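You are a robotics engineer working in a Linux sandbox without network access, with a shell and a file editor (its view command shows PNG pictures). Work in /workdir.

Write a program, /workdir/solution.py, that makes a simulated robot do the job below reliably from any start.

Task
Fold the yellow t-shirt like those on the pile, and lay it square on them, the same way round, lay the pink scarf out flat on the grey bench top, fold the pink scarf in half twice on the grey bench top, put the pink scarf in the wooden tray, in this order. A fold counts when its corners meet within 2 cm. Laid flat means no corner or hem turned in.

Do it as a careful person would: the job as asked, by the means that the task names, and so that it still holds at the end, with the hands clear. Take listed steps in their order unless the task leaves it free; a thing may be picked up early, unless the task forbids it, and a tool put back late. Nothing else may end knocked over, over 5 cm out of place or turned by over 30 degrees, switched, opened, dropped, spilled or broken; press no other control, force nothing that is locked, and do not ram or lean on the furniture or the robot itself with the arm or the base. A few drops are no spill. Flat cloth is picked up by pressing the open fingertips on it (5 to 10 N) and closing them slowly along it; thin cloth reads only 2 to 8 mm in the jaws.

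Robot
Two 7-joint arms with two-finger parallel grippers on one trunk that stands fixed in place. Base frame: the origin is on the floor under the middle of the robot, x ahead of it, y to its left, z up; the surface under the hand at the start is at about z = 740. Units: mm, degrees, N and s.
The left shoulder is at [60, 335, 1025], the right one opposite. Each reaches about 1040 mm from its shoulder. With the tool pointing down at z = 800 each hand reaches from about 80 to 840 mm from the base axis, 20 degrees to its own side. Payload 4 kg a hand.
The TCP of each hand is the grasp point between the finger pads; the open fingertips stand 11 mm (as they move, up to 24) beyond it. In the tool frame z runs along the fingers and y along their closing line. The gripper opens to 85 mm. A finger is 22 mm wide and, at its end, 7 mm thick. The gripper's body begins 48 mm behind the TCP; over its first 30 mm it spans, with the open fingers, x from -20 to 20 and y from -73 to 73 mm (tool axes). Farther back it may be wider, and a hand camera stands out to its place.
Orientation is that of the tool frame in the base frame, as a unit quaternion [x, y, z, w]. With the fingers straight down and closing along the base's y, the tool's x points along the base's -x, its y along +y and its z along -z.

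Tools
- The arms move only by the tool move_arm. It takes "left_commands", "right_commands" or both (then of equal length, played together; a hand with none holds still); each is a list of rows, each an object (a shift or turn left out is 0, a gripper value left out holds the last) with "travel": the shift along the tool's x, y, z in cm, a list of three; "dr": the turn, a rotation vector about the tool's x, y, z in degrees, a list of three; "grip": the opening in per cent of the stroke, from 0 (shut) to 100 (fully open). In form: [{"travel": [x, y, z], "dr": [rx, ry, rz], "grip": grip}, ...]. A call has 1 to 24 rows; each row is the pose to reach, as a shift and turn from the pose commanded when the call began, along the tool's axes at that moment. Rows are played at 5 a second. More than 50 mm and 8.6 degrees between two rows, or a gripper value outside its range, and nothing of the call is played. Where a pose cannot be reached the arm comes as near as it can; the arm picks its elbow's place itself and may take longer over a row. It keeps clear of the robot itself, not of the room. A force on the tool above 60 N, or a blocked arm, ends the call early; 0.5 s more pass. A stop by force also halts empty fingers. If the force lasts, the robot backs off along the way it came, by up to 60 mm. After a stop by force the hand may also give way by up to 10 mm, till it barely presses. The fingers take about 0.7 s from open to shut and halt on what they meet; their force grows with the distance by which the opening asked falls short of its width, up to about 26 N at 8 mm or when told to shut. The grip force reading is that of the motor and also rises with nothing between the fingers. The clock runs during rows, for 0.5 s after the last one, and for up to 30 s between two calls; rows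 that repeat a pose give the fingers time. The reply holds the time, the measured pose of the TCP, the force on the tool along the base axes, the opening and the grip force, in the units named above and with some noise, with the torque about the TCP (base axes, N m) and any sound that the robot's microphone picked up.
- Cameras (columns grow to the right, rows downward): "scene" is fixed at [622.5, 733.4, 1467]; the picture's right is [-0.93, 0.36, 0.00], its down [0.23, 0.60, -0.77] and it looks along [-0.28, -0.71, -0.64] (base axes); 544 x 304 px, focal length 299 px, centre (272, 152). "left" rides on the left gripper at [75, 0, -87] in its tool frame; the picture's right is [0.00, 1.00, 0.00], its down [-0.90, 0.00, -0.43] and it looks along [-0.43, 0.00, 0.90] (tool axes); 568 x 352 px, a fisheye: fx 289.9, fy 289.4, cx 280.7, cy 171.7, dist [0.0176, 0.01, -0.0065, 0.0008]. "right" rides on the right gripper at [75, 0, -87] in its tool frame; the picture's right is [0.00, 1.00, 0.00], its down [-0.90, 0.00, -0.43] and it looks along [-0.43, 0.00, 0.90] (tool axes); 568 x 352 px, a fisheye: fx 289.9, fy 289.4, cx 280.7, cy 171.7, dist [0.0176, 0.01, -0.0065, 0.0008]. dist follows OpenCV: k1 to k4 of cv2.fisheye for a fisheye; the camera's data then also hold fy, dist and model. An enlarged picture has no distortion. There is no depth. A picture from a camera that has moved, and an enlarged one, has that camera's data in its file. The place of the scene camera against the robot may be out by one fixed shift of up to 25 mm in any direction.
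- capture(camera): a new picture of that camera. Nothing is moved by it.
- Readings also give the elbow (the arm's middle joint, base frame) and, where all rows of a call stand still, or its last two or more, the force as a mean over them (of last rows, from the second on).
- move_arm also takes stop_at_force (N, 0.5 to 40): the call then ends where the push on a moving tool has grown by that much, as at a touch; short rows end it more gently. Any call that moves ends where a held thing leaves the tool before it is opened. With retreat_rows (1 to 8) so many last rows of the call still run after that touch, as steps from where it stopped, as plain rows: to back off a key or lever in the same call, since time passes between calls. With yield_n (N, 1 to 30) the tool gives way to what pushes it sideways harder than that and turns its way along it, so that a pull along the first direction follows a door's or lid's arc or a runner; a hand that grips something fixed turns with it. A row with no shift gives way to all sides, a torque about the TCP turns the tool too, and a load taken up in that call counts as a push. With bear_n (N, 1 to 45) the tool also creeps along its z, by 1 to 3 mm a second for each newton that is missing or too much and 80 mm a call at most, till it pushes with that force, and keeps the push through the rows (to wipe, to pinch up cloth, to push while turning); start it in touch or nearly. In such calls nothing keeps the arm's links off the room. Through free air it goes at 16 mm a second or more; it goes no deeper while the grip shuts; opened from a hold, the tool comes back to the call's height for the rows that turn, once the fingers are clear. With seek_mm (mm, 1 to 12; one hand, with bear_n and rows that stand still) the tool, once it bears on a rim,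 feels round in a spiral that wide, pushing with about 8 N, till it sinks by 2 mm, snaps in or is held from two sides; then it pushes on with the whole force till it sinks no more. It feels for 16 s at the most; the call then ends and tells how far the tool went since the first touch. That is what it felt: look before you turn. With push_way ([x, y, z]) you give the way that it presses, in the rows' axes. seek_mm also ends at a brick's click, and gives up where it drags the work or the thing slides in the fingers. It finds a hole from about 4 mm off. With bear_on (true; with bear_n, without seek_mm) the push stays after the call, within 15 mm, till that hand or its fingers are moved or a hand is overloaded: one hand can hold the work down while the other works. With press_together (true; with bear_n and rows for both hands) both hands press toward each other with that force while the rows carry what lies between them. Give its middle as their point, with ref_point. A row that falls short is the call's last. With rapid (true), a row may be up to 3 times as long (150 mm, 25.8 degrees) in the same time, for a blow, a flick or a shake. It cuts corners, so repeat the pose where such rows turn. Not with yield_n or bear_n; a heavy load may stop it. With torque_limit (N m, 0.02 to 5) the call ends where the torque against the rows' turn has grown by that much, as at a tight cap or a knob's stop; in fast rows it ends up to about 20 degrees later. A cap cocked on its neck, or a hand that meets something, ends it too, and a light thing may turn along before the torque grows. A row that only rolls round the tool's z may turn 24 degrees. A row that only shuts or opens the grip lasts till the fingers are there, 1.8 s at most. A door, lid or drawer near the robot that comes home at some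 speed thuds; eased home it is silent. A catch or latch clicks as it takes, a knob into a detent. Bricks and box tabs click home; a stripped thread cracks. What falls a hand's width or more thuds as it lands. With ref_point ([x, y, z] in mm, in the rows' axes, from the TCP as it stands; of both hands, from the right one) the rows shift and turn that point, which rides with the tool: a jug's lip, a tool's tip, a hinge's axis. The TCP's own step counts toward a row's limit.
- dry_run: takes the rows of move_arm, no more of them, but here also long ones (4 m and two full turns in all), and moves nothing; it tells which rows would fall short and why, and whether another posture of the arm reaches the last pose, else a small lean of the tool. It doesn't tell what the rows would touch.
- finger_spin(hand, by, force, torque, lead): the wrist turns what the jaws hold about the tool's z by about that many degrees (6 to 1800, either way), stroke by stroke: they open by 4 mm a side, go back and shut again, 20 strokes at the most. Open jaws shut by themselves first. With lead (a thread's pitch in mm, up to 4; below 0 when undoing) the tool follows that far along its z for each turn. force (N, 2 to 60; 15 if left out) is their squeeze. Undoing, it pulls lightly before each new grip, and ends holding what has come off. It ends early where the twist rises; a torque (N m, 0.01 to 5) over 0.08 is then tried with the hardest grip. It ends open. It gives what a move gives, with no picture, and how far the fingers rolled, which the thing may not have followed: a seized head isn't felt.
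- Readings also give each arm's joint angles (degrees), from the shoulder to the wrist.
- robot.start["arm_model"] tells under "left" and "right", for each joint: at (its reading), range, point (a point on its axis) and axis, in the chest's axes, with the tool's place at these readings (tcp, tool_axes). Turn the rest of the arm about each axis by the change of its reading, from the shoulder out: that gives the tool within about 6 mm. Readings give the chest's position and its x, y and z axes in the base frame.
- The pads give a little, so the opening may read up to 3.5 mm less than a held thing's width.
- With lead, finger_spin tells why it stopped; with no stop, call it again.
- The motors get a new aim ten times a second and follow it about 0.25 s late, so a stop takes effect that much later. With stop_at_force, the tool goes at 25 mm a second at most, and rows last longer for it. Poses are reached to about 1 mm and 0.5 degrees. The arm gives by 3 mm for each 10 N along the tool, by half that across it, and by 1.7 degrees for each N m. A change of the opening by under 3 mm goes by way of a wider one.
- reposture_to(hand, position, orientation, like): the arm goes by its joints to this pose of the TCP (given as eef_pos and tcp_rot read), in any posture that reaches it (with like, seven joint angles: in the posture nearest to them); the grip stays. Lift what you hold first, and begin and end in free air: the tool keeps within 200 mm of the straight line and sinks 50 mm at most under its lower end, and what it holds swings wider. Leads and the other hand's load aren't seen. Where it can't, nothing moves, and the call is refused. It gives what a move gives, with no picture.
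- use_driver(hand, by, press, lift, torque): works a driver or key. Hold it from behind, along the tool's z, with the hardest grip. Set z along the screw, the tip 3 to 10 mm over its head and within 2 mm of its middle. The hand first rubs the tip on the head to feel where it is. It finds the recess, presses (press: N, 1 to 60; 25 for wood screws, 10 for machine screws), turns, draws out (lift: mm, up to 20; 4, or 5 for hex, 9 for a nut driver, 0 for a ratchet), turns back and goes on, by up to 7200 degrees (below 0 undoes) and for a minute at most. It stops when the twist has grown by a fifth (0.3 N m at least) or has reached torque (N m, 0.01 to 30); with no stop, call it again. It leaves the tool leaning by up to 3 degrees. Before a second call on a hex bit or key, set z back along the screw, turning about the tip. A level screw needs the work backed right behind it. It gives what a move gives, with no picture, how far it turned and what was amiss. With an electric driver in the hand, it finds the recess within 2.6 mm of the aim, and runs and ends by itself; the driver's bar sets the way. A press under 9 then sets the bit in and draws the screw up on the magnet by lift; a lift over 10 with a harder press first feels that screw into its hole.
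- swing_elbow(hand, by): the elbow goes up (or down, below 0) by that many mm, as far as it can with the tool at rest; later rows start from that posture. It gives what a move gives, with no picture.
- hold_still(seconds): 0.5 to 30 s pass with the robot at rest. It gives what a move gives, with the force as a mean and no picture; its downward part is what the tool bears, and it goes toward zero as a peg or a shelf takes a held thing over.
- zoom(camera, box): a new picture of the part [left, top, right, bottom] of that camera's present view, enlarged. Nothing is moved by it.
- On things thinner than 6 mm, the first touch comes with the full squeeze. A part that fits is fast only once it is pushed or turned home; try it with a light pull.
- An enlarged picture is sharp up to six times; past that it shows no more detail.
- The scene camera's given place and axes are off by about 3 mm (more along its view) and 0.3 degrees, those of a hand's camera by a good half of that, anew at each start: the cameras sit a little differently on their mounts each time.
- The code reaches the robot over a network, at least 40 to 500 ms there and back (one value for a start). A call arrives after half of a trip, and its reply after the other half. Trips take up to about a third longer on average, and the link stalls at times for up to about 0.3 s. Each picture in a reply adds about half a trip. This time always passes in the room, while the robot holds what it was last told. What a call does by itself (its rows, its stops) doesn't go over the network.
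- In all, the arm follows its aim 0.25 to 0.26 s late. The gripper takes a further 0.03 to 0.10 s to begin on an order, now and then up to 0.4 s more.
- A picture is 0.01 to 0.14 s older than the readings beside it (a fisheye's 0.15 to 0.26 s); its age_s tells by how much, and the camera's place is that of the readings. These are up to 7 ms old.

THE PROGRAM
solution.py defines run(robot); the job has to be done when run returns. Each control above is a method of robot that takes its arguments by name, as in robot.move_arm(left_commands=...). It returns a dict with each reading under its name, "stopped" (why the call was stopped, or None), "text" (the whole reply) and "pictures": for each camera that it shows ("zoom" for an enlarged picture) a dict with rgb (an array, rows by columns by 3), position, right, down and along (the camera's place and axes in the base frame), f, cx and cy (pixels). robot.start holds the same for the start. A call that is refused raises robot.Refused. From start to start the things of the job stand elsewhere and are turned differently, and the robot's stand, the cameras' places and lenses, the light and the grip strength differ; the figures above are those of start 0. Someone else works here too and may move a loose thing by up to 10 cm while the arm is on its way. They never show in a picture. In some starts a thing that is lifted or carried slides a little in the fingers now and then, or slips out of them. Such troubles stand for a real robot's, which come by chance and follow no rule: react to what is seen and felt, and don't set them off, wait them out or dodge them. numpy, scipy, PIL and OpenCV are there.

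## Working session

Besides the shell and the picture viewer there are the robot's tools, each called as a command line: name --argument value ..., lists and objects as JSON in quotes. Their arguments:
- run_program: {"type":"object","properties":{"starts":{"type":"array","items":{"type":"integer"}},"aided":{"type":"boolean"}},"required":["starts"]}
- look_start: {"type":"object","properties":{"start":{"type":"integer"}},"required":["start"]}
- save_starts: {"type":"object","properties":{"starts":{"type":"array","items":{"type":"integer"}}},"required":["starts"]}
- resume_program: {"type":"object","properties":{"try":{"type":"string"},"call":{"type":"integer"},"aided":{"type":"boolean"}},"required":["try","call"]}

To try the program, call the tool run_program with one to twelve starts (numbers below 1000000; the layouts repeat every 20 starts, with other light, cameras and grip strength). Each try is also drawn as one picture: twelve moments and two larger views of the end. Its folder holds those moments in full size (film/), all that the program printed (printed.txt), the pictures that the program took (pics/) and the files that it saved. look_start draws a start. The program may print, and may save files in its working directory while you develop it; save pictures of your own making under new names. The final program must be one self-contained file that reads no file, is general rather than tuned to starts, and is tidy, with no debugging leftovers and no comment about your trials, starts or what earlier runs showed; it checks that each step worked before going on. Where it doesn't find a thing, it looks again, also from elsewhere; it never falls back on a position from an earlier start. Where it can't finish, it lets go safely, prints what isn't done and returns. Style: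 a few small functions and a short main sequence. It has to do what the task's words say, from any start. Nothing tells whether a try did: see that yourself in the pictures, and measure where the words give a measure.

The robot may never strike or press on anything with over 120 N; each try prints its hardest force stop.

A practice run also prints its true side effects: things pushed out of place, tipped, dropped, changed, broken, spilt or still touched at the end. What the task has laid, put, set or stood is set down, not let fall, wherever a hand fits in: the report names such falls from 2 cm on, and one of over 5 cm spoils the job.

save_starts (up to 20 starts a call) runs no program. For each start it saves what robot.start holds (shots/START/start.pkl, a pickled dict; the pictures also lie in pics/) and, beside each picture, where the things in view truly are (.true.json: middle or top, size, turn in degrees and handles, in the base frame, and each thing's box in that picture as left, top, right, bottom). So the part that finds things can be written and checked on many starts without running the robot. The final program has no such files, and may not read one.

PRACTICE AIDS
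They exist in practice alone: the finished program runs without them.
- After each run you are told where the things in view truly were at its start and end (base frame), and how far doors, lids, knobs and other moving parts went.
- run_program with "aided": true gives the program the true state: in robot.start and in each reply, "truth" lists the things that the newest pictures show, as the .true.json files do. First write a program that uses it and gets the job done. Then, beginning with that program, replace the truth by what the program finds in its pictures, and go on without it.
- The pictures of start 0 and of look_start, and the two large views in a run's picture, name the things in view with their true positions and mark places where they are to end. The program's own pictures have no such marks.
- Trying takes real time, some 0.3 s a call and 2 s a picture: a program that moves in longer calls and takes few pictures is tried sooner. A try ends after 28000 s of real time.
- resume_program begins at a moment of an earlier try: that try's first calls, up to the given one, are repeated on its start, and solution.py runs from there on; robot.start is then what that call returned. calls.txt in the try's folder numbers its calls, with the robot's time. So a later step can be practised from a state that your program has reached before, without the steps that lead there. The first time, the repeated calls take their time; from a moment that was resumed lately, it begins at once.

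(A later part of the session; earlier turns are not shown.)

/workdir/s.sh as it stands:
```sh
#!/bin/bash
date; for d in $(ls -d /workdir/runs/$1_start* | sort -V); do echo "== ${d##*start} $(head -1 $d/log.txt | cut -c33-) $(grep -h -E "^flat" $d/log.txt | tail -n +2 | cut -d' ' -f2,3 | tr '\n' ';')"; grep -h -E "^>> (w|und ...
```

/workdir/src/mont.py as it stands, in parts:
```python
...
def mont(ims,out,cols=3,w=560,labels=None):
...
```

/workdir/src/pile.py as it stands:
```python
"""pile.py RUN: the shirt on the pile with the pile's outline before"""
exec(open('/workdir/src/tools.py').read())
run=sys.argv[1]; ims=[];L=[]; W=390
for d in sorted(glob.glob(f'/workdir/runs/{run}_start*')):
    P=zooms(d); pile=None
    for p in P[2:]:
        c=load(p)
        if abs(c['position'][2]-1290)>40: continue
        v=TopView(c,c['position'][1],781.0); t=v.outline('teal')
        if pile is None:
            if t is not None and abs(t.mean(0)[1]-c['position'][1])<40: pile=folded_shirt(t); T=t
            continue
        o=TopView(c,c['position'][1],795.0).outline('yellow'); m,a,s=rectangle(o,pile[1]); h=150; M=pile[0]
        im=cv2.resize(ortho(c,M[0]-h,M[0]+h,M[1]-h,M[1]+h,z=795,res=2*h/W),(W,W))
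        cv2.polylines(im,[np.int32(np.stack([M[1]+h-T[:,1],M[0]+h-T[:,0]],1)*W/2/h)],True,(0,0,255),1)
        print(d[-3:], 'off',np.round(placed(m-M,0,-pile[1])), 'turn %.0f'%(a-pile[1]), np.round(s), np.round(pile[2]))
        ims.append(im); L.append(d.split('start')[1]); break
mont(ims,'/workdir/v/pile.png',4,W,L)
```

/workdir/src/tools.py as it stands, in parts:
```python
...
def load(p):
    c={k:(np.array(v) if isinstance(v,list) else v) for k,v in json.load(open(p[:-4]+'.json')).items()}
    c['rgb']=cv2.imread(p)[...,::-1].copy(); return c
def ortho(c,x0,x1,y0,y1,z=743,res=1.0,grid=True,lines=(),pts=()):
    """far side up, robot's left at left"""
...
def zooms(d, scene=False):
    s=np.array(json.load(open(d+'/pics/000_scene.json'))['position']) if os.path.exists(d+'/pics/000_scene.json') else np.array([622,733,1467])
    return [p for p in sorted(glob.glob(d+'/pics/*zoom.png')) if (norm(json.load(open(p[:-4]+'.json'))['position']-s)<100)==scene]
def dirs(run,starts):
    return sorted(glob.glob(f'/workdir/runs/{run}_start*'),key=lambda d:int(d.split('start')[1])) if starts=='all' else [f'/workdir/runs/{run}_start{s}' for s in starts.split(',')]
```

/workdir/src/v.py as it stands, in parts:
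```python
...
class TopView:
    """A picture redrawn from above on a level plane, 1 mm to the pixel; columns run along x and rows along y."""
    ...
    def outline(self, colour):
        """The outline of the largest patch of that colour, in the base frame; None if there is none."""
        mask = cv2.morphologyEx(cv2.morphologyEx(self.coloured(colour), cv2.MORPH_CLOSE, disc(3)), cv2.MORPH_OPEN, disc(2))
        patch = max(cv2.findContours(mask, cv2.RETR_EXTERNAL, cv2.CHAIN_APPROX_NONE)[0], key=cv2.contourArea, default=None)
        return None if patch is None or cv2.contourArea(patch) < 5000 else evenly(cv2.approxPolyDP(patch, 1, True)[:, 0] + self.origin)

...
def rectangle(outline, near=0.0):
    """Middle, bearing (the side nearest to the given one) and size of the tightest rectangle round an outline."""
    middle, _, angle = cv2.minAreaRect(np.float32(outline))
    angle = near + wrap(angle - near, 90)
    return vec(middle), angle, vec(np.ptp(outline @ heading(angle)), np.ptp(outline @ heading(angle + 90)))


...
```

run_program --starts '[220,221,223,224,225,226,228,229,230,231,235,239]'

```text
start 220: the program ran to its end; ended at 358 s after 162 calls; force stops 0; side effects: none; picture: runs/051_start220/film.png
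truly, at the start (base frame, mm): yellow t-shirt middle [622.0, -576.0, 774.0], its own corners (two of the hem, then the upper outer ends) [[559.0, -574.0, 742.0], [615.0, -574.0, 741.0], [656.0, -672.0, 741.0], [568.0, -494.0, 741.0]], the middle of its top edge [706.0, -592.0, 745.0], 20% lying open; pink scarf middle [643.0, 284.0, 757.0], its own corners [[676.0, 250.0, 741.0], [706.0, 364.0, 741.0], [545.0, 371.0, 741.0], [535.0, 169.0, 741.0]], 37% lying open; grey bench top top [598.0, -160.0, 740.0], turned 90.0 degrees; wooden tray top [363.0, 240.0, 746.0], turned -90.0 degrees; wooden tray middle [363.0, 240.0, 754.0], turned -90.0 degrees; folded teal t-shirt middle [360.0, -612.0, 771.0], turned -81.0 degrees; folded green t-shirt middle [371.0, -600.0, 750.0], turned -83.0 degrees
truly, at the end (base frame, mm): yellow t-shirt middle [356.0, -613.0, 795.0], its own corners (two of the hem, then the upper outer ends) [[441.0, -534.0, 783.0], [456.0, -670.0, 787.0], [421.0, -616.0, 788.0], [427.0, -633.0, 796.0]], the middle of its top edge [470.0, -598.0, 783.0], 29% lying open; pink scarf middle [357.0, 236.0, 749.0], its own corners [[415.0, 141.0, 750.0], [417.0, 138.0, 751.0], [414.0, 140.0, 752.0], [420.0, 146.0, 747.0]], 26% lying open; grey bench top top [598.0, -160.0, 740.0], turned 90.0 degrees; wooden tray top [363.0, 240.0, 746.0], turned -90.0 degrees; wooden tray middle [363.0, 240.0, 754.0], turned -90.0 degrees

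start 221: the program ran to its end; ended at 361 s after 161 calls; force stops 0; side effects: none; picture: runs/051_start221/film.png
truly, at the start (base frame, mm): yellow t-shirt middle [622.0, -576.0, 774.0], its own corners (two of the hem, then the upper outer ends) [[559.0, -574.0, 742.0], [615.0, -574.0, 741.0], [656.0, -672.0, 741.0], [568.0, -494.0, 741.0]], the middle of its top edge [706.0, -592.0, 745.0], 20% lying open; pink scarf middle [643.0, 284.0, 757.0], its own corners [[676.0, 250.0, 741.0], [706.0, 364.0, 741.0], [545.0, 371.0, 741.0], [535.0, 169.0, 741.0]], 37% lying open; grey bench top top [598.0, -160.0, 740.0], turned 90.0 degrees; wooden tray top [363.0, 240.0, 746.0], turned -90.0 degrees; wooden tray middle [363.0, 240.0, 754.0], turned -90.0 degrees
truly, at the end (base frame, mm): yellow t-shirt middle [360.0, -582.0, 794.0], its own corners (two of the hem, then the upper outer ends) [[454.0, -540.0, 794.0], [451.0, -650.0, 788.0], [416.0, -570.0, 795.0], [419.0, -625.0, 805.0]], the middle of its top edge [469.0, -570.0, 783.0], 28% lying open; pink scarf middle [359.0, 237.0, 749.0], its own corners [[420.0, 144.0, 749.0], [420.0, 142.0, 751.0], [421.0, 145.0, 757.0], [423.0, 147.0, 747.0]], 26% lying open; grey bench top top [598.0, -160.0, 740.0], turned 90.0 degrees; wooden tray top [363.0, 240.0, 746.0], turned -90.0 degrees; wooden tray middle [363.0, 240.0, 754.0], turned -90.0 degrees

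start 223: the program ran to its end; ended at 414 s after 173 calls; force stops 0; side effects: none; picture: runs/051_start223/film.png
truly, at the start (base frame, mm): yellow t-shirt middle [622.0, -576.0, 774.0], its own corners (two of the hem, then the upper outer ends) [[559.0, -574.0, 742.0], [615.0, -574.0, 741.0], [656.0, -672.0, 741.0], [568.0, -494.0, 741.0]], the middle of its top edge [706.0, -592.0, 745.0], 20% lying open; pink scarf middle [643.0, 284.0, 757.0], its own corners [[676.0, 250.0, 741.0], [706.0, 364.0, 741.0], [545.0, 371.0, 741.0], [535.0, 169.0, 741.0]], 37% lying open; grey bench top top [598.0, -160.0, 740.0], turned 90.0 degrees; wooden tray top [363.0, 240.0, 746.0], turned -90.0 degrees; wooden tray middle [363.0, 240.0, 754.0], turned -90.0 degrees
truly, at the end (base frame, mm): yellow t-shirt middle [362.0, -619.0, 797.0], its own corners (two of the hem, then the upper outer ends) [[458.0, -577.0, 790.0], [450.0, -672.0, 795.0], [419.0, -594.0, 797.0], [418.0, -663.0, 810.0]], the middle of its top edge [466.0, -626.0, 785.0], 26% lying open; pink scarf middle [362.0, 236.0, 748.0], its own corners [[427.0, 144.0, 748.0], [428.0, 145.0, 748.0], [431.0, 149.0, 747.0], [427.0, 145.0, 747.0]], 26% lying open; grey bench top top [598.0, -160.0, 740.0], turned 90.0 degrees; wooden tray top [363.0, 240.0, 746.0], turned -90.0 degrees; wooden tray middle [363.0, 240.0, 754.0], turned -90.0 degrees

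start 224: the program ran to its end; ended at 357 s after 163 calls; force stops 0; side effects: none; picture: runs/051_start224/film.png
truly, at the start (base frame, mm): yellow t-shirt middle [622.0, -576.0, 774.0], its own corners (two of the hem, then the upper outer ends) [[559.0, -574.0, 742.0], [615.0, -574.0, 741.0], [656.0, -672.0, 741.0], [568.0, -494.0, 741.0]], the middle of its top edge [706.0, -592.0, 745.0], 20% lying open; pink scarf middle [643.0, 284.0, 757.0], its own corners [[676.0, 250.0, 741.0], [706.0, 364.0, 741.0], [545.0, 371.0, 741.0], [535.0, 169.0, 741.0]], 37% lying open; grey bench top top [598.0, -160.0, 740.0], turned 90.0 degrees; wooden tray top [363.0, 240.0, 746.0], turned -90.0 degrees; wooden tray middle [363.0, 240.0, 754.0], turned -90.0 degrees; folded teal t-shirt middle [358.0, -587.0, 771.0], turned -97.0 degrees; folded green t-shirt middle [368.0, -591.0, 750.0], turned -100.0 degrees
truly, at the end (base frame, mm): yellow t-shirt middle [350.0, -589.0, 796.0], its own corners (two of the hem, then the upper outer ends) [[457.0, -554.0, 784.0], [432.0, -641.0, 795.0], [399.0, -598.0, 788.0], [395.0, -650.0, 807.0]], the middle of its top edge [458.0, -599.0, 783.0], 27% lying open; pink scarf middle [361.0, 235.0, 749.0], its own corners [[429.0, 147.0, 747.0], [429.0, 145.0, 749.0], [427.0, 147.0, 757.0], [431.0, 148.0, 747.0]], 26% lying open; grey bench top top [598.0, -160.0, 740.0], turned 90.0 degrees; wooden tray top [363.0, 240.0, 746.0], turned -90.0 degrees; wooden tray middle [363.0, 240.0, 754.0], turned -90.0 degrees

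start 225: the program ran to its end; ended at 382 s after 153 calls; force stops 0; side effects: none; picture: runs/051_start225/film.png
truly, at the start (base frame, mm): yellow t-shirt middle [622.0, -576.0, 774.0], its own corners (two of the hem, then the upper outer ends) [[559.0, -574.0, 742.0], [615.0, -574.0, 741.0], [656.0, -672.0, 741.0], [568.0, -494.0, 741.0]], the middle of its top edge [706.0, -592.0, 745.0], 20% lying open; pink scarf middle [643.0, 284.0, 757.0], its own corners [[676.0, 250.0, 741.0], [706.0, 364.0, 741.0], [545.0, 371.0, 741.0], [535.0, 169.0, 741.0]], 37% lying open; grey bench top top [598.0, -160.0, 740.0], turned 90.0 degrees; wooden tray top [363.0, 240.0, 746.0], turned -90.0 degrees; wooden tray middle [363.0, 240.0, 754.0], turned -90.0 degrees
truly, at the end (base frame, mm): yellow t-shirt middle [363.0, -609.0, 797.0], its own corners (two of the hem, then the upper outer ends) [[474.0, -581.0, 785.0], [453.0, -687.0, 795.0], [414.0, -611.0, 792.0], [378.0, -669.0, 803.0]], the middle of its top edge [465.0, -635.0, 796.0], 25% lying open; pink scarf middle [363.0, 245.0, 748.0], its own corners [[432.0, 155.0, 748.0], [432.0, 156.0, 749.0], [436.0, 162.0, 747.0], [431.0, 155.0, 747.0]], 26% lying open; grey bench top top [598.0, -160.0, 740.0], turned 90.0 degrees; wooden tray top [363.0, 240.0, 746.0], turned -90.0 degrees; wooden tray middle [363.0, 240.0, 754.0], turned -90.0 degrees

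start 226: the program ran to its end; ended at 439 s after 176 calls; force stops 0; side effects: none; picture: runs/051_start226/film.png
truly, at the start (base frame, mm): yellow t-shirt middle [622.0, -576.0, 774.0], its own corners (two of the hem, then the upper outer ends) [[559.0, -574.0, 742.0], [615.0, -574.0, 741.0], [656.0, -672.0, 741.0], [568.0, -494.0, 741.0]], the middle of its top edge [706.0, -592.0, 745.0], 20% lying open; pink scarf middle [643.0, 284.0, 757.0], its own corners [[676.0, 250.0, 741.0], [706.0, 364.0, 741.0], [545.0, 371.0, 741.0], [535.0, 169.0, 741.0]], 37% lying open; grey bench top top [598.0, -160.0, 740.0], turned 90.0 degrees; wooden tray top [363.0, 240.0, 746.0], turned -90.0 degrees; wooden tray middle [363.0, 240.0, 754.0], turned -90.0 degrees
truly, at the end (base frame, mm): yellow t-shirt middle [358.0, -584.0, 796.0], its own corners (two of the hem, then the upper outer ends) [[448.0, -518.0, 793.0], [460.0, -606.0, 787.0], [399.0, -576.0, 795.0], [421.0, -624.0, 806.0]], the middle of its top edge [458.0, -558.0, 784.0], 27% lying open; pink scarf middle [518.0, -103.0, 745.0], its own corners [[550.0, -8.0, 756.0], [589.0, -9.0, 741.0], [583.0, -16.0, 742.0], [545.0, -15.0, 741.0]], 28% lying open; grey bench top top [598.0, -160.0, 740.0], turned 90.0 degrees; wooden tray top [363.0, 240.0, 746.0], turned -90.0 degrees; folded teal t-shirt middle [365.0, -583.0, 771.0], turned -79.0 degrees; folded green t-shirt middle [376.0, -571.0, 750.0], turned -81.0 degrees; wooden tray middle [363.0, 240.0, 754.0], turned -90.0 degrees
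Not done: lay the scarf flat and fold it twice; put the folded scarf in the tray (the corners do not meet after the second fold).

start 228: the program ran to its end; ended at 457 s after 209 calls; force stops 0; side effects: none; picture: runs/051_start228/film.png
truly, at the start (base frame, mm): yellow t-shirt middle [615.0, -284.0, 774.0], its own corners (two of the hem, then the upper outer ends) [[677.0, -285.0, 742.0], [622.0, -285.0, 741.0], [580.0, -187.0, 741.0], [669.0, -365.0, 741.0]], the middle of its top edge [530.0, -268.0, 745.0], 20% lying open; pink scarf middle [643.0, 584.0, 757.0], its own corners [[675.0, 550.0, 741.0], [705.0, 664.0, 741.0], [545.0, 671.0, 741.0], [534.0, 469.0, 741.0]], 37% lying open; grey bench top top [598.0, 140.0, 740.0], turned 90.0 degrees; wooden tray top [361.0, 516.0, 746.0], turned -89.0 degrees; wooden tray middle [361.0, 516.0, 754.0], turned -89.0 degrees; folded teal t-shirt middle [368.0, -264.0, 771.0], turned -101.0 degrees; folded green t-shirt middle [377.0, -266.0, 750.0], turned -103.0 degrees
truly, at the end (base frame, mm): yellow t-shirt middle [360.0, -265.0, 795.0], its own corners (two of the hem, then the upper outer ends) [[454.0, -242.0, 787.0], [420.0, -328.0, 799.0], [408.0, -208.0, 810.0], [420.0, -317.0, 792.0]], the middle of its top edge [470.0, -291.0, 783.0], 28% lying open; pink scarf middle [370.0, 517.0, 749.0], its own corners [[304.0, 424.0, 750.0], [306.0, 423.0, 750.0], [309.0, 425.0, 748.0], [305.0, 428.0, 747.0]], 26% lying open; grey bench top top [598.0, 140.0, 740.0], turned 90.0 degrees; wooden tray top [361.0, 516.0, 746.0], turned -89.0 degrees; wooden tray middle [361.0, 516.0, 754.0], turned -89.0 degrees; folded teal t-shirt middle [368.0, -264.0, 771.0], turned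 -101.0 degrees; folded green t-shirt middle [377.0, -266.0, 750.0], turned -103.0 degrees

start 229: the program ran to its end; ended at 460 s after 183 calls; force stops 0; side effects: none; picture: runs/051_start229/film.png
truly, at the start (base frame, mm): yellow t-shirt middle [622.0, -576.0, 774.0], its own corners (two of the hem, then the upper outer ends) [[559.0, -574.0, 742.0], [615.0, -574.0, 741.0], [656.0, -672.0, 741.0], [568.0, -494.0, 741.0]], the middle of its top edge [706.0, -592.0, 745.0], 20% lying open; pink scarf middle [643.0, 284.0, 757.0], its own corners [[676.0, 250.0, 741.0], [706.0, 364.0, 741.0], [545.0, 371.0, 741.0], [535.0, 169.0, 741.0]], 37% lying open; grey bench top top [598.0, -160.0, 740.0], turned 90.0 degrees; wooden tray top [363.0, 240.0, 746.0], turned -90.0 degrees; wooden tray middle [363.0, 240.0, 754.0], turned -90.0 degrees
truly, at the end (base frame, mm): yellow t-shirt middle [373.0, -558.0, 794.0], its own corners (two of the hem, then the upper outer ends) [[474.0, -503.0, 787.0], [472.0, -640.0, 789.0], [415.0, -535.0, 794.0], [432.0, -605.0, 799.0]], the middle of its top edge [480.0, -557.0, 784.0], 28% lying open; pink scarf middle [350.0, 227.0, 750.0], its own corners [[386.0, 127.0, 768.0], [411.0, 130.0, 751.0], [414.0, 143.0, 757.0], [419.0, 148.0, 748.0]], 27% lying open; grey bench top top [598.0, -160.0, 740.0], turned 90.0 degrees; wooden tray top [363.0, 240.0, 746.0], turned -90.0 degrees; folded teal t-shirt middle [379.0, -557.0, 771.0], turned -92.0 degrees; folded green t-shirt middle [389.0, -556.0, 750.0], turned -95.0 degrees; wooden tray middle [363.0, 240.0, 754.0], turned -90.0 degrees
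Not done: put the folded scarf in the tray (the scarf lies in the tray, but its corners no longer meet).

start 230: the program ran to its end; ended at 408 s after 168 calls; force stops 0; side effects: none; picture: runs/051_start230/film.png
truly, at the start (base frame, mm): yellow t-shirt middle [622.0, -576.0, 774.0], its own corners (two of the hem, then the upper outer ends) [[559.0, -574.0, 742.0], [615.0, -574.0, 741.0], [656.0, -672.0, 741.0], [568.0, -494.0, 741.0]], the middle of its top edge [706.0, -592.0, 745.0], 20% lying open; pink scarf middle [643.0, 284.0, 757.0], its own corners [[676.0, 250.0, 741.0], [706.0, 364.0, 741.0], [545.0, 371.0, 741.0], [535.0, 169.0, 741.0]], 37% lying open; grey bench top top [598.0, -160.0, 740.0], turned 90.0 degrees; wooden tray top [363.0, 240.0, 746.0], turned -90.0 degrees; wooden tray middle [363.0, 240.0, 754.0], turned -90.0 degrees
truly, at the end (base frame, mm): yellow t-shirt middle [342.0, -576.0, 797.0], its own corners (two of the hem, then the upper outer ends) [[442.0, -536.0, 786.0], [434.0, -657.0, 787.0], [382.0, -570.0, 793.0], [400.0, -618.0, 808.0]], the middle of its top edge [449.0, -599.0, 786.0], 27% lying open; pink scarf middle [357.0, 238.0, 749.0], its own corners [[413.0, 143.0, 749.0], [413.0, 140.0, 751.0], [413.0, 142.0, 756.0], [418.0, 148.0, 747.0]], 26% lying open; grey bench top top [598.0, -160.0, 740.0], turned 90.0 degrees; wooden tray top [363.0, 240.0, 746.0], turned -90.0 degrees; wooden tray middle [363.0, 240.0, 754.0], turned -90.0 degrees

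start 231: the program ran to its end; ended at 363 s after 165 calls; force stops 0; side effects: none; picture: runs/051_start231/film.png
truly, at the start (base frame, mm): yellow t-shirt middle [622.0, -576.0, 774.0], its own corners (two of the hem, then the upper outer ends) [[559.0, -574.0, 742.0], [615.0, -574.0, 741.0], [656.0, -672.0, 741.0], [568.0, -494.0, 741.0]], the middle of its top edge [706.0, -592.0, 745.0], 20% lying open; pink scarf middle [643.0, 284.0, 757.0], its own corners [[676.0, 250.0, 741.0], [706.0, 364.0, 741.0], [545.0, 371.0, 741.0], [535.0, 169.0, 741.0]], 37% lying open; grey bench top top [598.0, -160.0, 740.0], turned 90.0 degrees; wooden tray top [363.0, 240.0, 746.0], turned -90.0 degrees; wooden tray middle [363.0, 240.0, 754.0], turned -90.0 degrees
truly, at the end (base frame, mm): yellow t-shirt middle [365.0, -622.0, 798.0], its own corners (two of the hem, then the upper outer ends) [[448.0, -565.0, 787.0], [453.0, -633.0, 794.0], [433.0, -603.0, 793.0], [420.0, -647.0, 806.0]], the middle of its top edge [475.0, -610.0, 783.0], 27% lying open; pink scarf middle [360.0, 238.0, 749.0], its own corners [[417.0, 145.0, 750.0], [420.0, 141.0, 751.0], [418.0, 141.0, 753.0], [421.0, 148.0, 747.0]], 26% lying open; grey bench top top [598.0, -160.0, 740.0], turned 90.0 degrees; wooden tray top [363.0, 240.0, 746.0], turned -90.0 degrees; wooden tray middle [363.0, 240.0, 754.0], turned -90.0 degrees

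start 235: the program ran to its end; ended at 419 s after 186 calls; force stops 0; side effects: none; picture: runs/051_start235/film.png
truly, at the start (base frame, mm): yellow t-shirt middle [622.0, -576.0, 774.0], its own corners (two of the hem, then the upper outer ends) [[559.0, -574.0, 742.0], [615.0, -574.0, 741.0], [656.0, -672.0, 741.0], [568.0, -494.0, 741.0]], the middle of its top edge [706.0, -592.0, 745.0], 20% lying open; pink scarf middle [643.0, 284.0, 757.0], its own corners [[676.0, 250.0, 741.0], [706.0, 364.0, 741.0], [545.0, 371.0, 741.0], [535.0, 169.0, 741.0]], 37% lying open; grey bench top top [598.0, -160.0, 740.0], turned 90.0 degrees; wooden tray top [363.0, 240.0, 746.0], turned -90.0 degrees; wooden tray middle [363.0, 240.0, 754.0], turned -90.0 degrees
truly, at the end (base frame, mm): yellow t-shirt middle [343.0, -617.0, 796.0], its own corners (two of the hem, then the upper outer ends) [[428.0, -550.0, 789.0], [446.0, -675.0, 786.0], [408.0, -631.0, 787.0], [406.0, -644.0, 801.0]], the middle of its top edge [455.0, -604.0, 783.0], 28% lying open; pink scarf middle [359.0, 234.0, 749.0], its own corners [[420.0, 143.0, 749.0], [423.0, 140.0, 750.0], [424.0, 141.0, 753.0], [424.0, 146.0, 747.0]], 26% lying open; grey bench top top [598.0, -160.0, 740.0], turned 90.0 degrees; wooden tray top [363.0, 240.0, 746.0], turned -90.0 degrees; wooden tray middle [363.0, 240.0, 754.0], turned -90.0 degrees

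start 239: the program ran to its end; ended at 425 s after 194 calls; force stops 0; side effects: none; picture: runs/051_start239/film.png
truly, at the start (base frame, mm): yellow t-shirt middle [621.0, -476.0, 774.0], its own corners (two of the hem, then the upper outer ends) [[559.0, -474.0, 742.0], [615.0, -475.0, 741.0], [656.0, -572.0, 741.0], [567.0, -394.0, 741.0]], the middle of its top edge [706.0, -492.0, 745.0], 20% lying open; pink scarf middle [643.0, 384.0, 757.0], its own corners [[676.0, 350.0, 741.0], [706.0, 463.0, 741.0], [545.0, 471.0, 741.0], [535.0, 269.0, 741.0]], 37% lying open; grey bench top top [598.0, -60.0, 740.0], turned 90.0 degrees; wooden tray top [363.0, 339.0, 746.0], turned -92.0 degrees; wooden tray middle [363.0, 339.0, 754.0], turned -92.0 degrees
truly, at the end (base frame, mm): yellow t-shirt middle [358.0, -480.0, 795.0], its own corners (two of the hem, then the upper outer ends) [[447.0, -438.0, 787.0], [465.0, -544.0, 783.0], [382.0, -403.0, 801.0], [411.0, -499.0, 793.0]], the middle of its top edge [469.0, -463.0, 783.0], 27% lying open; pink scarf middle [360.0, 334.0, 749.0], its own corners [[423.0, 242.0, 747.0], [424.0, 241.0, 749.0], [420.0, 243.0, 751.0], [427.0, 247.0, 747.0]], 26% lying open; grey bench top top [598.0, -60.0, 740.0], turned 90.0 degrees; wooden tray top [363.0, 339.0, 746.0], turned -92.0 degrees; wooden tray middle [363.0, 339.0, 754.0], turned -92.0 degrees
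```

```bash
cd /workdir && python3 src/pile.py 051 && cat > src/seq.py <<'E'
"""seq.py RUN starts colour cols [from]: every hand-camera picture whose middle shows that colour"""
exec(open('/workdir/src/tools.py').read())
run,starts,colour,cols=sys.argv[1:5]; ims=[];L=[]; W=1560//int(cols)
for d in dirs(run,starts):
    I=[];T=[]
    for p in zooms(d):
        c=load(p); o=TopView(c,c['position'][1]).outline(colour)
        if o is None or abs(o.mean(0)[1]-c['position'][1])>110: continue
        m=(o.max(0)+o.min(0))/2; h=np.ptp(o,axis=0).max()/2+15
        I.append(cv2.resize(ortho(c,m[0]-h,m[0]+h,m[1]-h,m[1]+h,z=744,res=2*h/W,grid=False),(W,W))); T.append(d.split('start')[1]+':'+os.path.basename(p)[:3]+' '+str(np.int32(np.sort(rectangle(o)[2]))))
    k=int(sys.argv[5]) if len(sys.argv)>5 else 0
    ims+=I[k:]; L+=T[k:]
mont(ims,'/workdir/v/m.png',int(cols),W,L)
E
python3 src/seq.py 051 226,229 pink 6
```

```text
220 off [-1.  0.] turn 2 [231. 207.] [217. 177.]
221 off [-1. -1.] turn 2 [231. 213.] [217. 177.]
223 off [-2. -4.] turn -1 [223. 199.] [216. 176.]
224 off [-4. -5.] turn 2 [228. 195.] [217. 177.]
225 off [-3.  3.] turn 5 [224. 189.] [219. 178.]
226 off [-4.  6.] turn -2 [224. 194.] [216. 176.]
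228 off [-1. -3.] turn 1 [230. 195.] [216. 176.]
229 off [-4.  1.] turn -1 [227. 209.] [217. 177.]
230 off [-2. -2.] turn -1 [229. 198.] [216. 177.]
231 off [ 3. -3.] turn 1 [232. 188.] [217. 178.]
235 off [ 2. -1.] turn 4 [233. 203.] [216. 176.]
239 off [ 3. -2.] turn 0 [228. 199.] [217. 176.]
```

View /workdir/v/m.png

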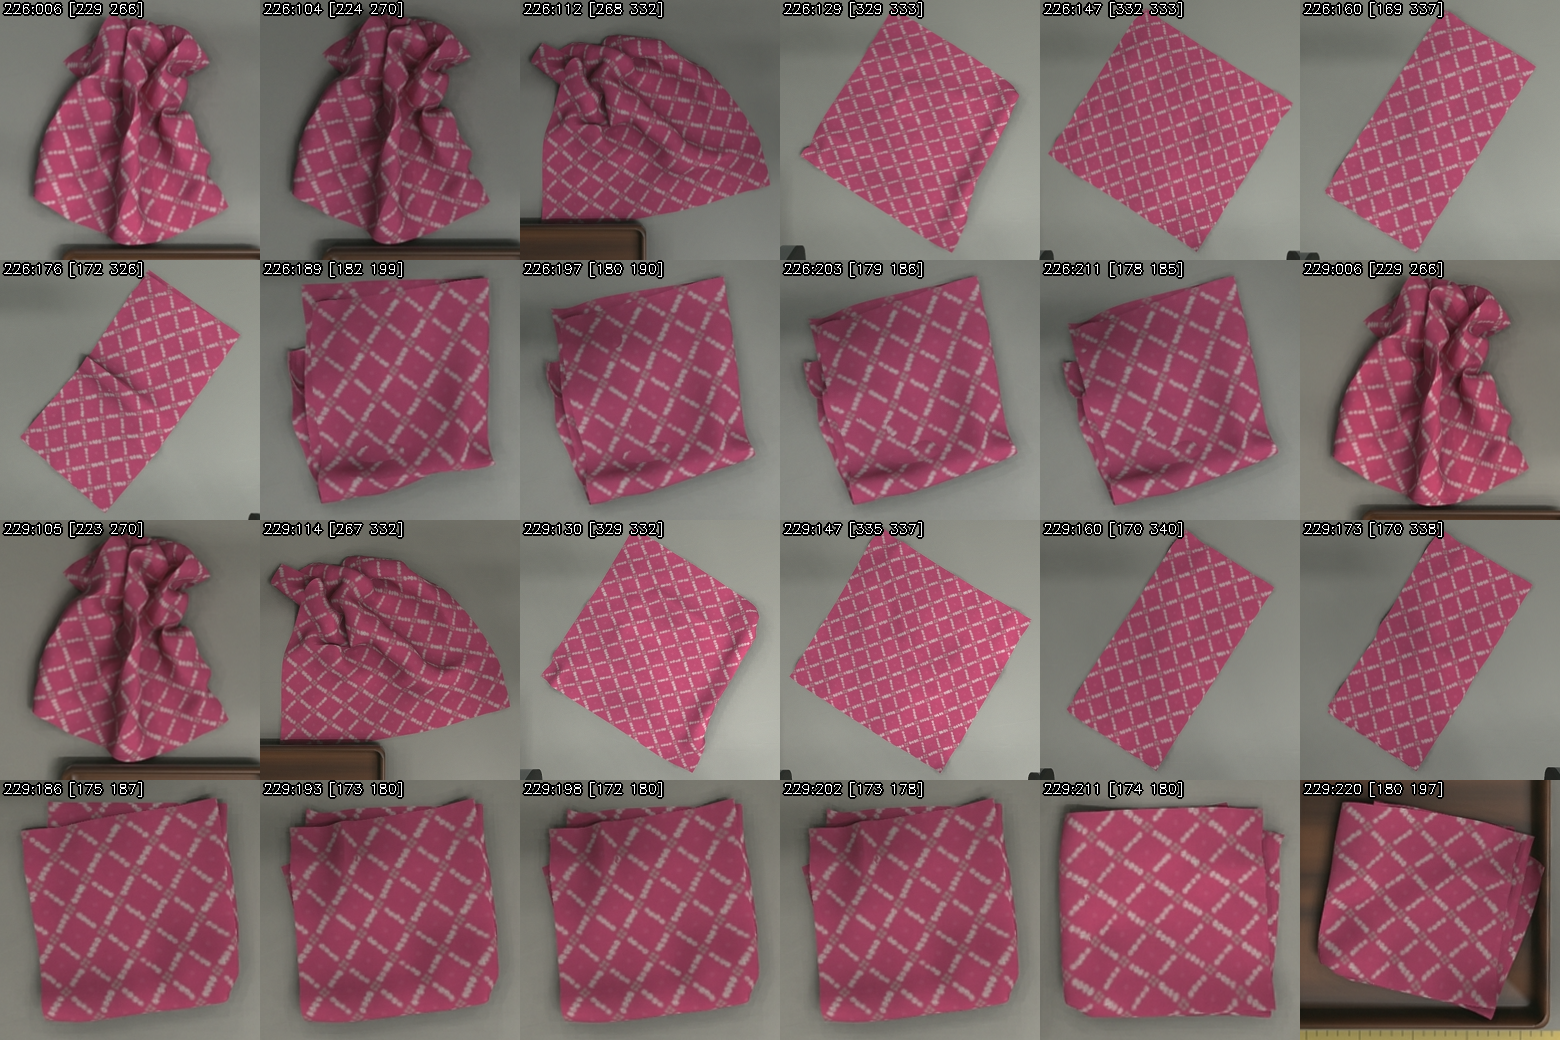

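View /workdir/v/pile.png

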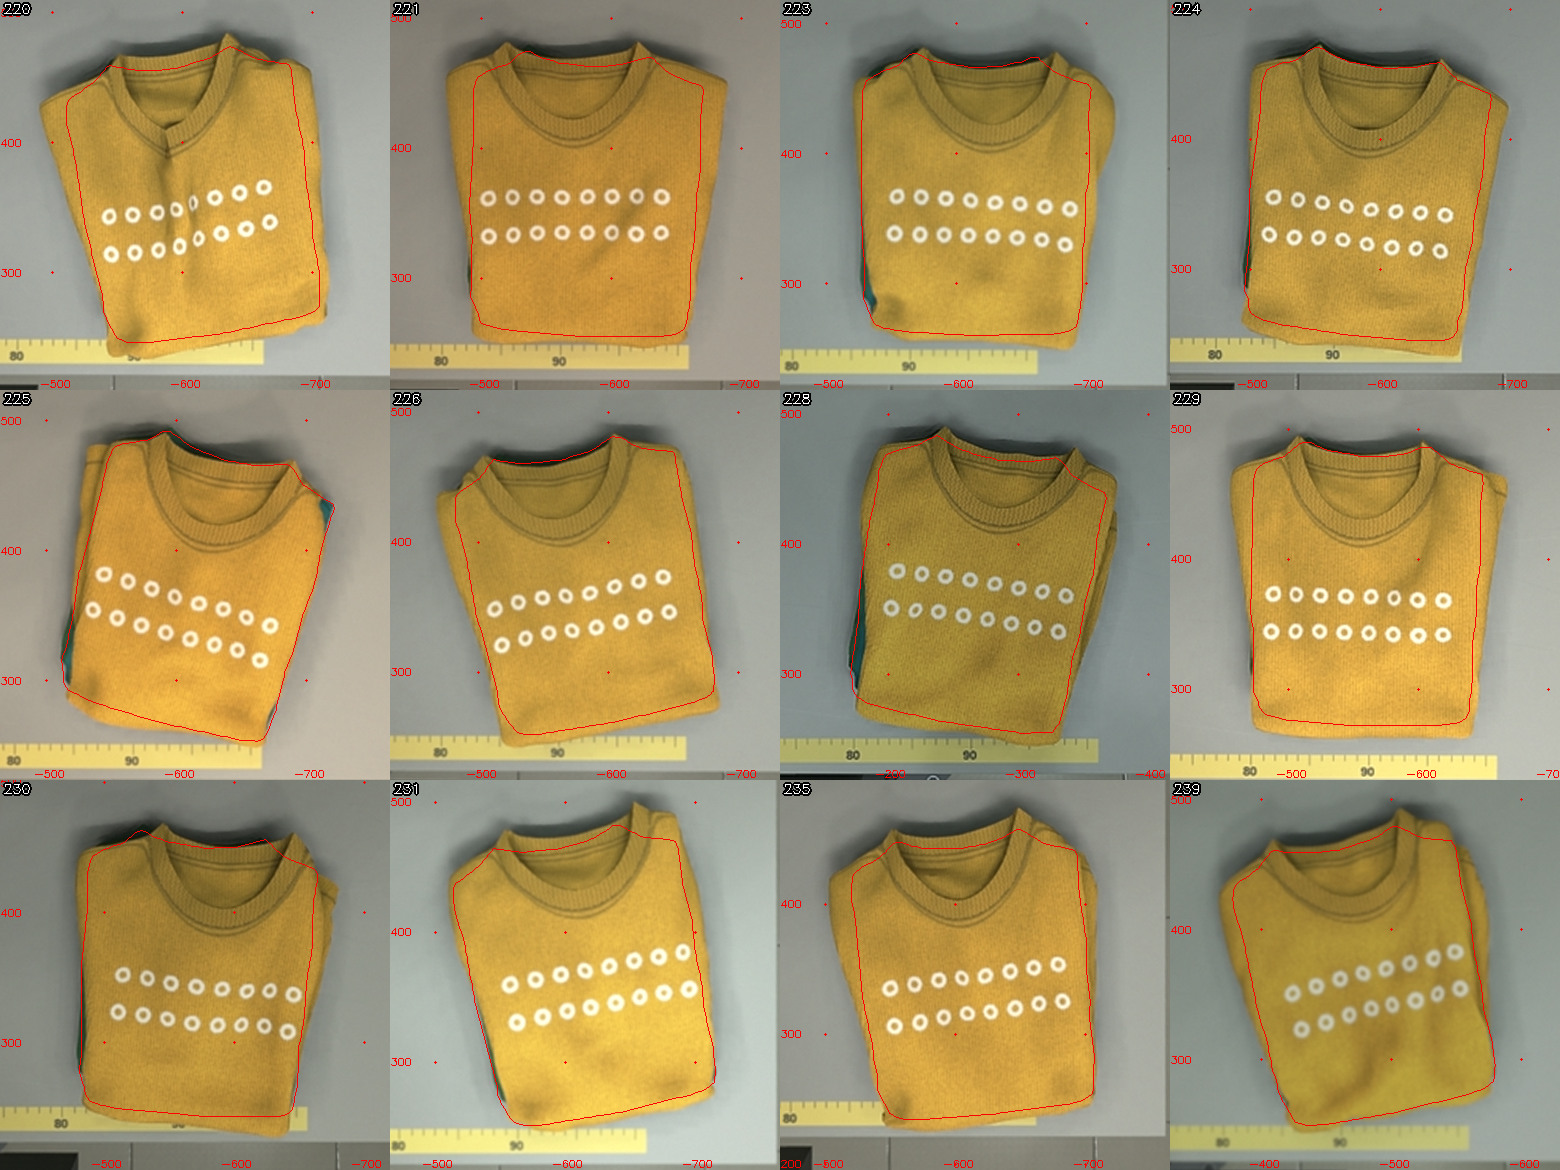

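```bash
cd /workdir && ls runs/051_start226 runs/051_start226/film | head -30; sed -n 128,160p runs/051_start226/calls.txt | cut -c1-200; python3 src/seq.py 051 220,221,223,224,225,228,230,231,235,239 pink 12 -6
```

```text
runs/051_start226:
calls.txt
film
film.png
pics
printed.txt
solution.py

runs/051_start226/film:
00_0s.png
01_24s.png
02_55s.png
03_77s.png
04_102s.png
05_125s.png
06_164s.png
07_196s.png
08_250s.png
09_299s.png
10_375s.png
11_439s.png
128 315.9 s zoom
129 320.3 s move_arm
130 322.0 s swing_elbow
131 323.3 s move_arm
132 326.0 s move_arm
133 328.3 s move_arm
134 331.4 s move_arm
135 334.7 s move_arm
136 337.6 s move_arm
137 338.7 s move_arm
138 339.8 s move_arm
139 340.9 s move_arm
140 343.8 s move_arm
141 345.1 s move_arm
142 348.1 s move_arm
143 348.5 s zoom
144 353.1 s move_arm
145 354.6 s move_arm
146 357.3 s move_arm
147 359.6 s move_arm
148 362.9 s move_arm
149 365.9 s move_arm
150 370.6 s move_arm
151 374.8 s move_arm
152 376.9 s move_arm
153 380.7 s move_arm
154 381.1 s zoom
155 384.0 s move_arm
156 387.5 s move_arm
157 389.4 s move_arm
158 390.5 s move_arm
159 399.9 s move_arm
160 402.0 s move_arm
```

View /workdir/v/m.png

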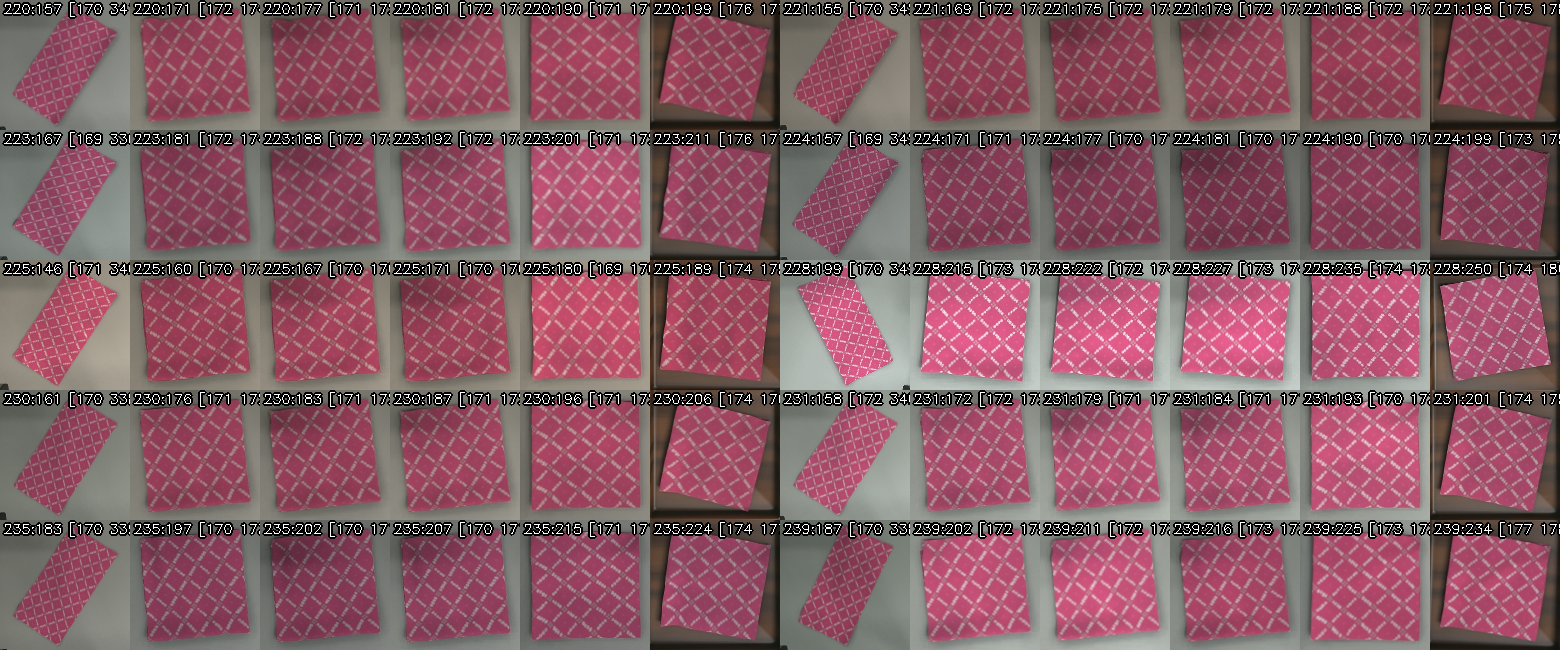

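```bash
cd /workdir && grep -n -A14 ">> fold1" runs/050_start183/log.txt | cut -c1-210 | head -40; head -20 src/w3.py src/w4.py; for r in 035 041 042 050; do for d in runs/${r}_start*; do echo ${d##*/} $(grep -h -E "^>> (w|undo|fold2)" $d/log.txt | sed -E 's/>> //; s/w (.)[a-z]+ /\1/; s/fold2.*max/=>/' | tr '\n' ' '); done; done
```

```text
66:>> fold1 [172,340] [[0,159],[1,170],[-2,-164],[1,-166]] z [1,1,1,1] max 335
67-shut      561/221.2 | r [504, -195, 742, -123, 0, 0] e1 F[0, 0, 3] w2.0 el35 q-126
68->> w right 2.0
69->> w left 70.0
70-   pic 109 zoom right
71-   truth pink {own_corners: [[717, -179, 741], [715, -179, 741], [441, 18, 741], [450, 12, 742]], lies_open: 0.5, top_z: 753.0}
72->> again [175,337] [[0,161],[-1,172],[0,-166],[1,-167]] z [2,1,1,1] max 339
73->> undo
74-shut      647/245.8 | r [495, -198, 742, -126, 0, 0] e1 F[0, 1, 3] w1.8 el69 q-119
75->> w right 1.8
76->> w left 70.0
77-   pic 118 zoom right
78-   truth pink {own_corners: [[712, -188, 741], [710, -188, 741], [441, 15, 741], [449, 9, 742]], lies_open: 0.5, top_z: 753.0}
79->> again [176,337] [[0,161],[0,171],[-1,-166],[0,-167]] z [2,1,1,1] max 338
80->> undo
--
149:>> fold1 [169,340] [[1,169],[0,166],[-3,-168],[2,-166]] z [3,2,1,3] max 336
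150-shut      1471/492.8 | r [499, -197, 742, -124, 0, 0] e2 F[0, 1, 3] w2.0 el43 q-124
151->> w right 2.0
152->> w left 70.7
==> src/w3.py <==
import sys,glob,re
for run in sys.argv[1:]:
  for d in sorted(glob.glob(f'/workdir/runs/{run}_start*'),key=lambda d:int(d.split('start')[1])):
    t=open(d+'/log.txt').read()
    if '>> tray' not in t or '>> square' not in t: continue
    v=t.split('\n')[0].split('variant')[1].replace("'",'')
    t=t[t.rindex('>> square',0,t.index('>> tray')):]
    ws=[m[0][0]+m[2]+('F'+m[1] if m[0] in('shut','scoop') else '') for m in re.findall(r'^(shut|scoop|pinch|carry) .*?F\[.*?(-?\d+)\] w([\d.]+)',t[:t.index('>> tray')],re.M)]
    a=re.search(r'>> square \S+ (\S+)',t)[1]; b=re.search(r'>> tray (\S+ \S+) z \S+ (max \d+)\noff (.*)',t)
    print(d.split('/')[-1].replace('_start',' '),v[:18],' '.join(ws),'top',eval(a)[3],'=>',*b.groups())

==> src/w4.py <==
import sys,re,glob
for run in sys.argv[1:]:
  for d in sorted(glob.glob(f'/workdir/runs/{run}_start*')):
    try: L=open(d+'/log.txt').read().split('\n')
    except: continue
    idx=[i for i,l in enumerate(L) if l.startswith('>> fold2')]
    for i in idx:
        js=[j for j in range(i) if L[j].startswith('work_jaws_shut')]
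        if not js: continue
        j=js[-1]
        W=[re.findall(r' w([\d.]+) ',l) for l in L[j:i] if l.startswith(('work_jaws_shut','carry'))]
        f1=[l for l in L[:i] if l.startswith(('>> fold1','>> again'))][-1]
        print(d[-12:], 'L',*[w[0] for w in W],' R',*[w[1] for w in W], L[i].split()[-1], ' ', f1[3:70])
035_start132 r4.1 l3.8 r4.1 => 14
035_start133 r3.0 l3.5 r2.4 => 14
035_start134 r2.9 l3.0 r2.1 undo r2.6 l11.5 undo r2.4 l3.0 r2.4 => 26
035_start135 r3.3 l3.3 r3.3 => 18
035_start136 r3.8 l3.5 r3.8 => 18
035_start137 r5.2 l3.4 r4.3 => 18
035_start138 r3.7 l3.8 r3.7 => 14
035_start139 r3.4 l3.5 r3.4 => 19
035_start141 r3.4 l3.1 undo r3.8 l3.3 r3.8 => 15
035_start142 r3.5 l4.1 undo r2.0 l70.0 undo r1.8 l69.7 undo
035_start143 r4.1 l3.6 undo r4.7 l3.2 r4.1 => 22
035_start164 r3.4 l3.5 r3.3 => 13
041_start144 r4.0 l3.6 r4.0 => 16
041_start145 r2.4 l3.2 r2.4 => 9
041_start146 r4.0 l3.2 r4.0 => 14
041_start147 r3.3 l4.2 r3.3 => 66
041_start148 l4.8 l4.8 r3.8 => 14
041_start149 r3.0 l3.5 r3.0 => 14
041_start150 r3.9 l3.0 r3.9 => 16
041_start151 r3.6 l4.2 r2.7 => 15
041_start152 r3.9 l3.6 r3.9 => 12
041_start153 r3.6 l3.7 r3.6 => 14
041_start155 r3.1 l3.6 r3.1 => 17
041_start162 r4.0 l3.7 r4.0 => 12
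042_start167 r2.8 l3.9 r2.8 => 16
042_start168 l4.0 l4.0 r3.6 => 14
042_start171 r4.3 l2.8 r4.3 => 51
042_start172 r3.2 l3.6 r3.2 => 19
042_start173 r2.9 l4.2 r2.9 => 14
042_start174 r3.5 l3.9 r3.5 => 16
042_start175 r3.2 l3.0 r3.2 => 13
042_start176 r2.7 l3.0 r2.7 => 14
042_start177 r3.3 l3.1 r3.3 => 17
042_start178 r4.6 l3.9 r4.6 => 17
042_start179 r3.2 l3.2 r3.2 => 76
042_start182 r3.4 l4.2 r3.4 => 15
050_start180 r2.7 l4.0 r2.7 => 21 r2.6 l3.1 r2.6 => 47
050_start181
050_start183 r2.0 l70.0 undo r1.8 l70.0 undo r2.4 l2.1 undo r3.2 l2.9 r3.2 => 62 r2.0 l70.7
050_start184 r3.7 l4.0 r3.7 => 16
050_start185 r3.5 l3.6 r3.5 => 11 r3.7 l3.0 r3.7 => 63
050_start186 r2.9 l4.0 r2.9 => 13 r2.4 l2.2 undo r2.8 l2.9 r2.8 => 94
050_start187 r3.3 l3.6 r3.3 => 13 r3.6 l1.7 undo r3.3 l10.8 undo r3.1 l3.0 r3.1 => 107
050_start188 l4.1 l4.1 r3.5 => 14
050_start189 r2.9 l3.7 r2.9 => 15
050_start196 r4.8 l4.1 r4.8 => 12
050_start199 r4.0 l4.1 r4.0 => 20
050_start202 r2.7 l4.4 r2.7 => 13 r3.4 l3.0 r3.4
```

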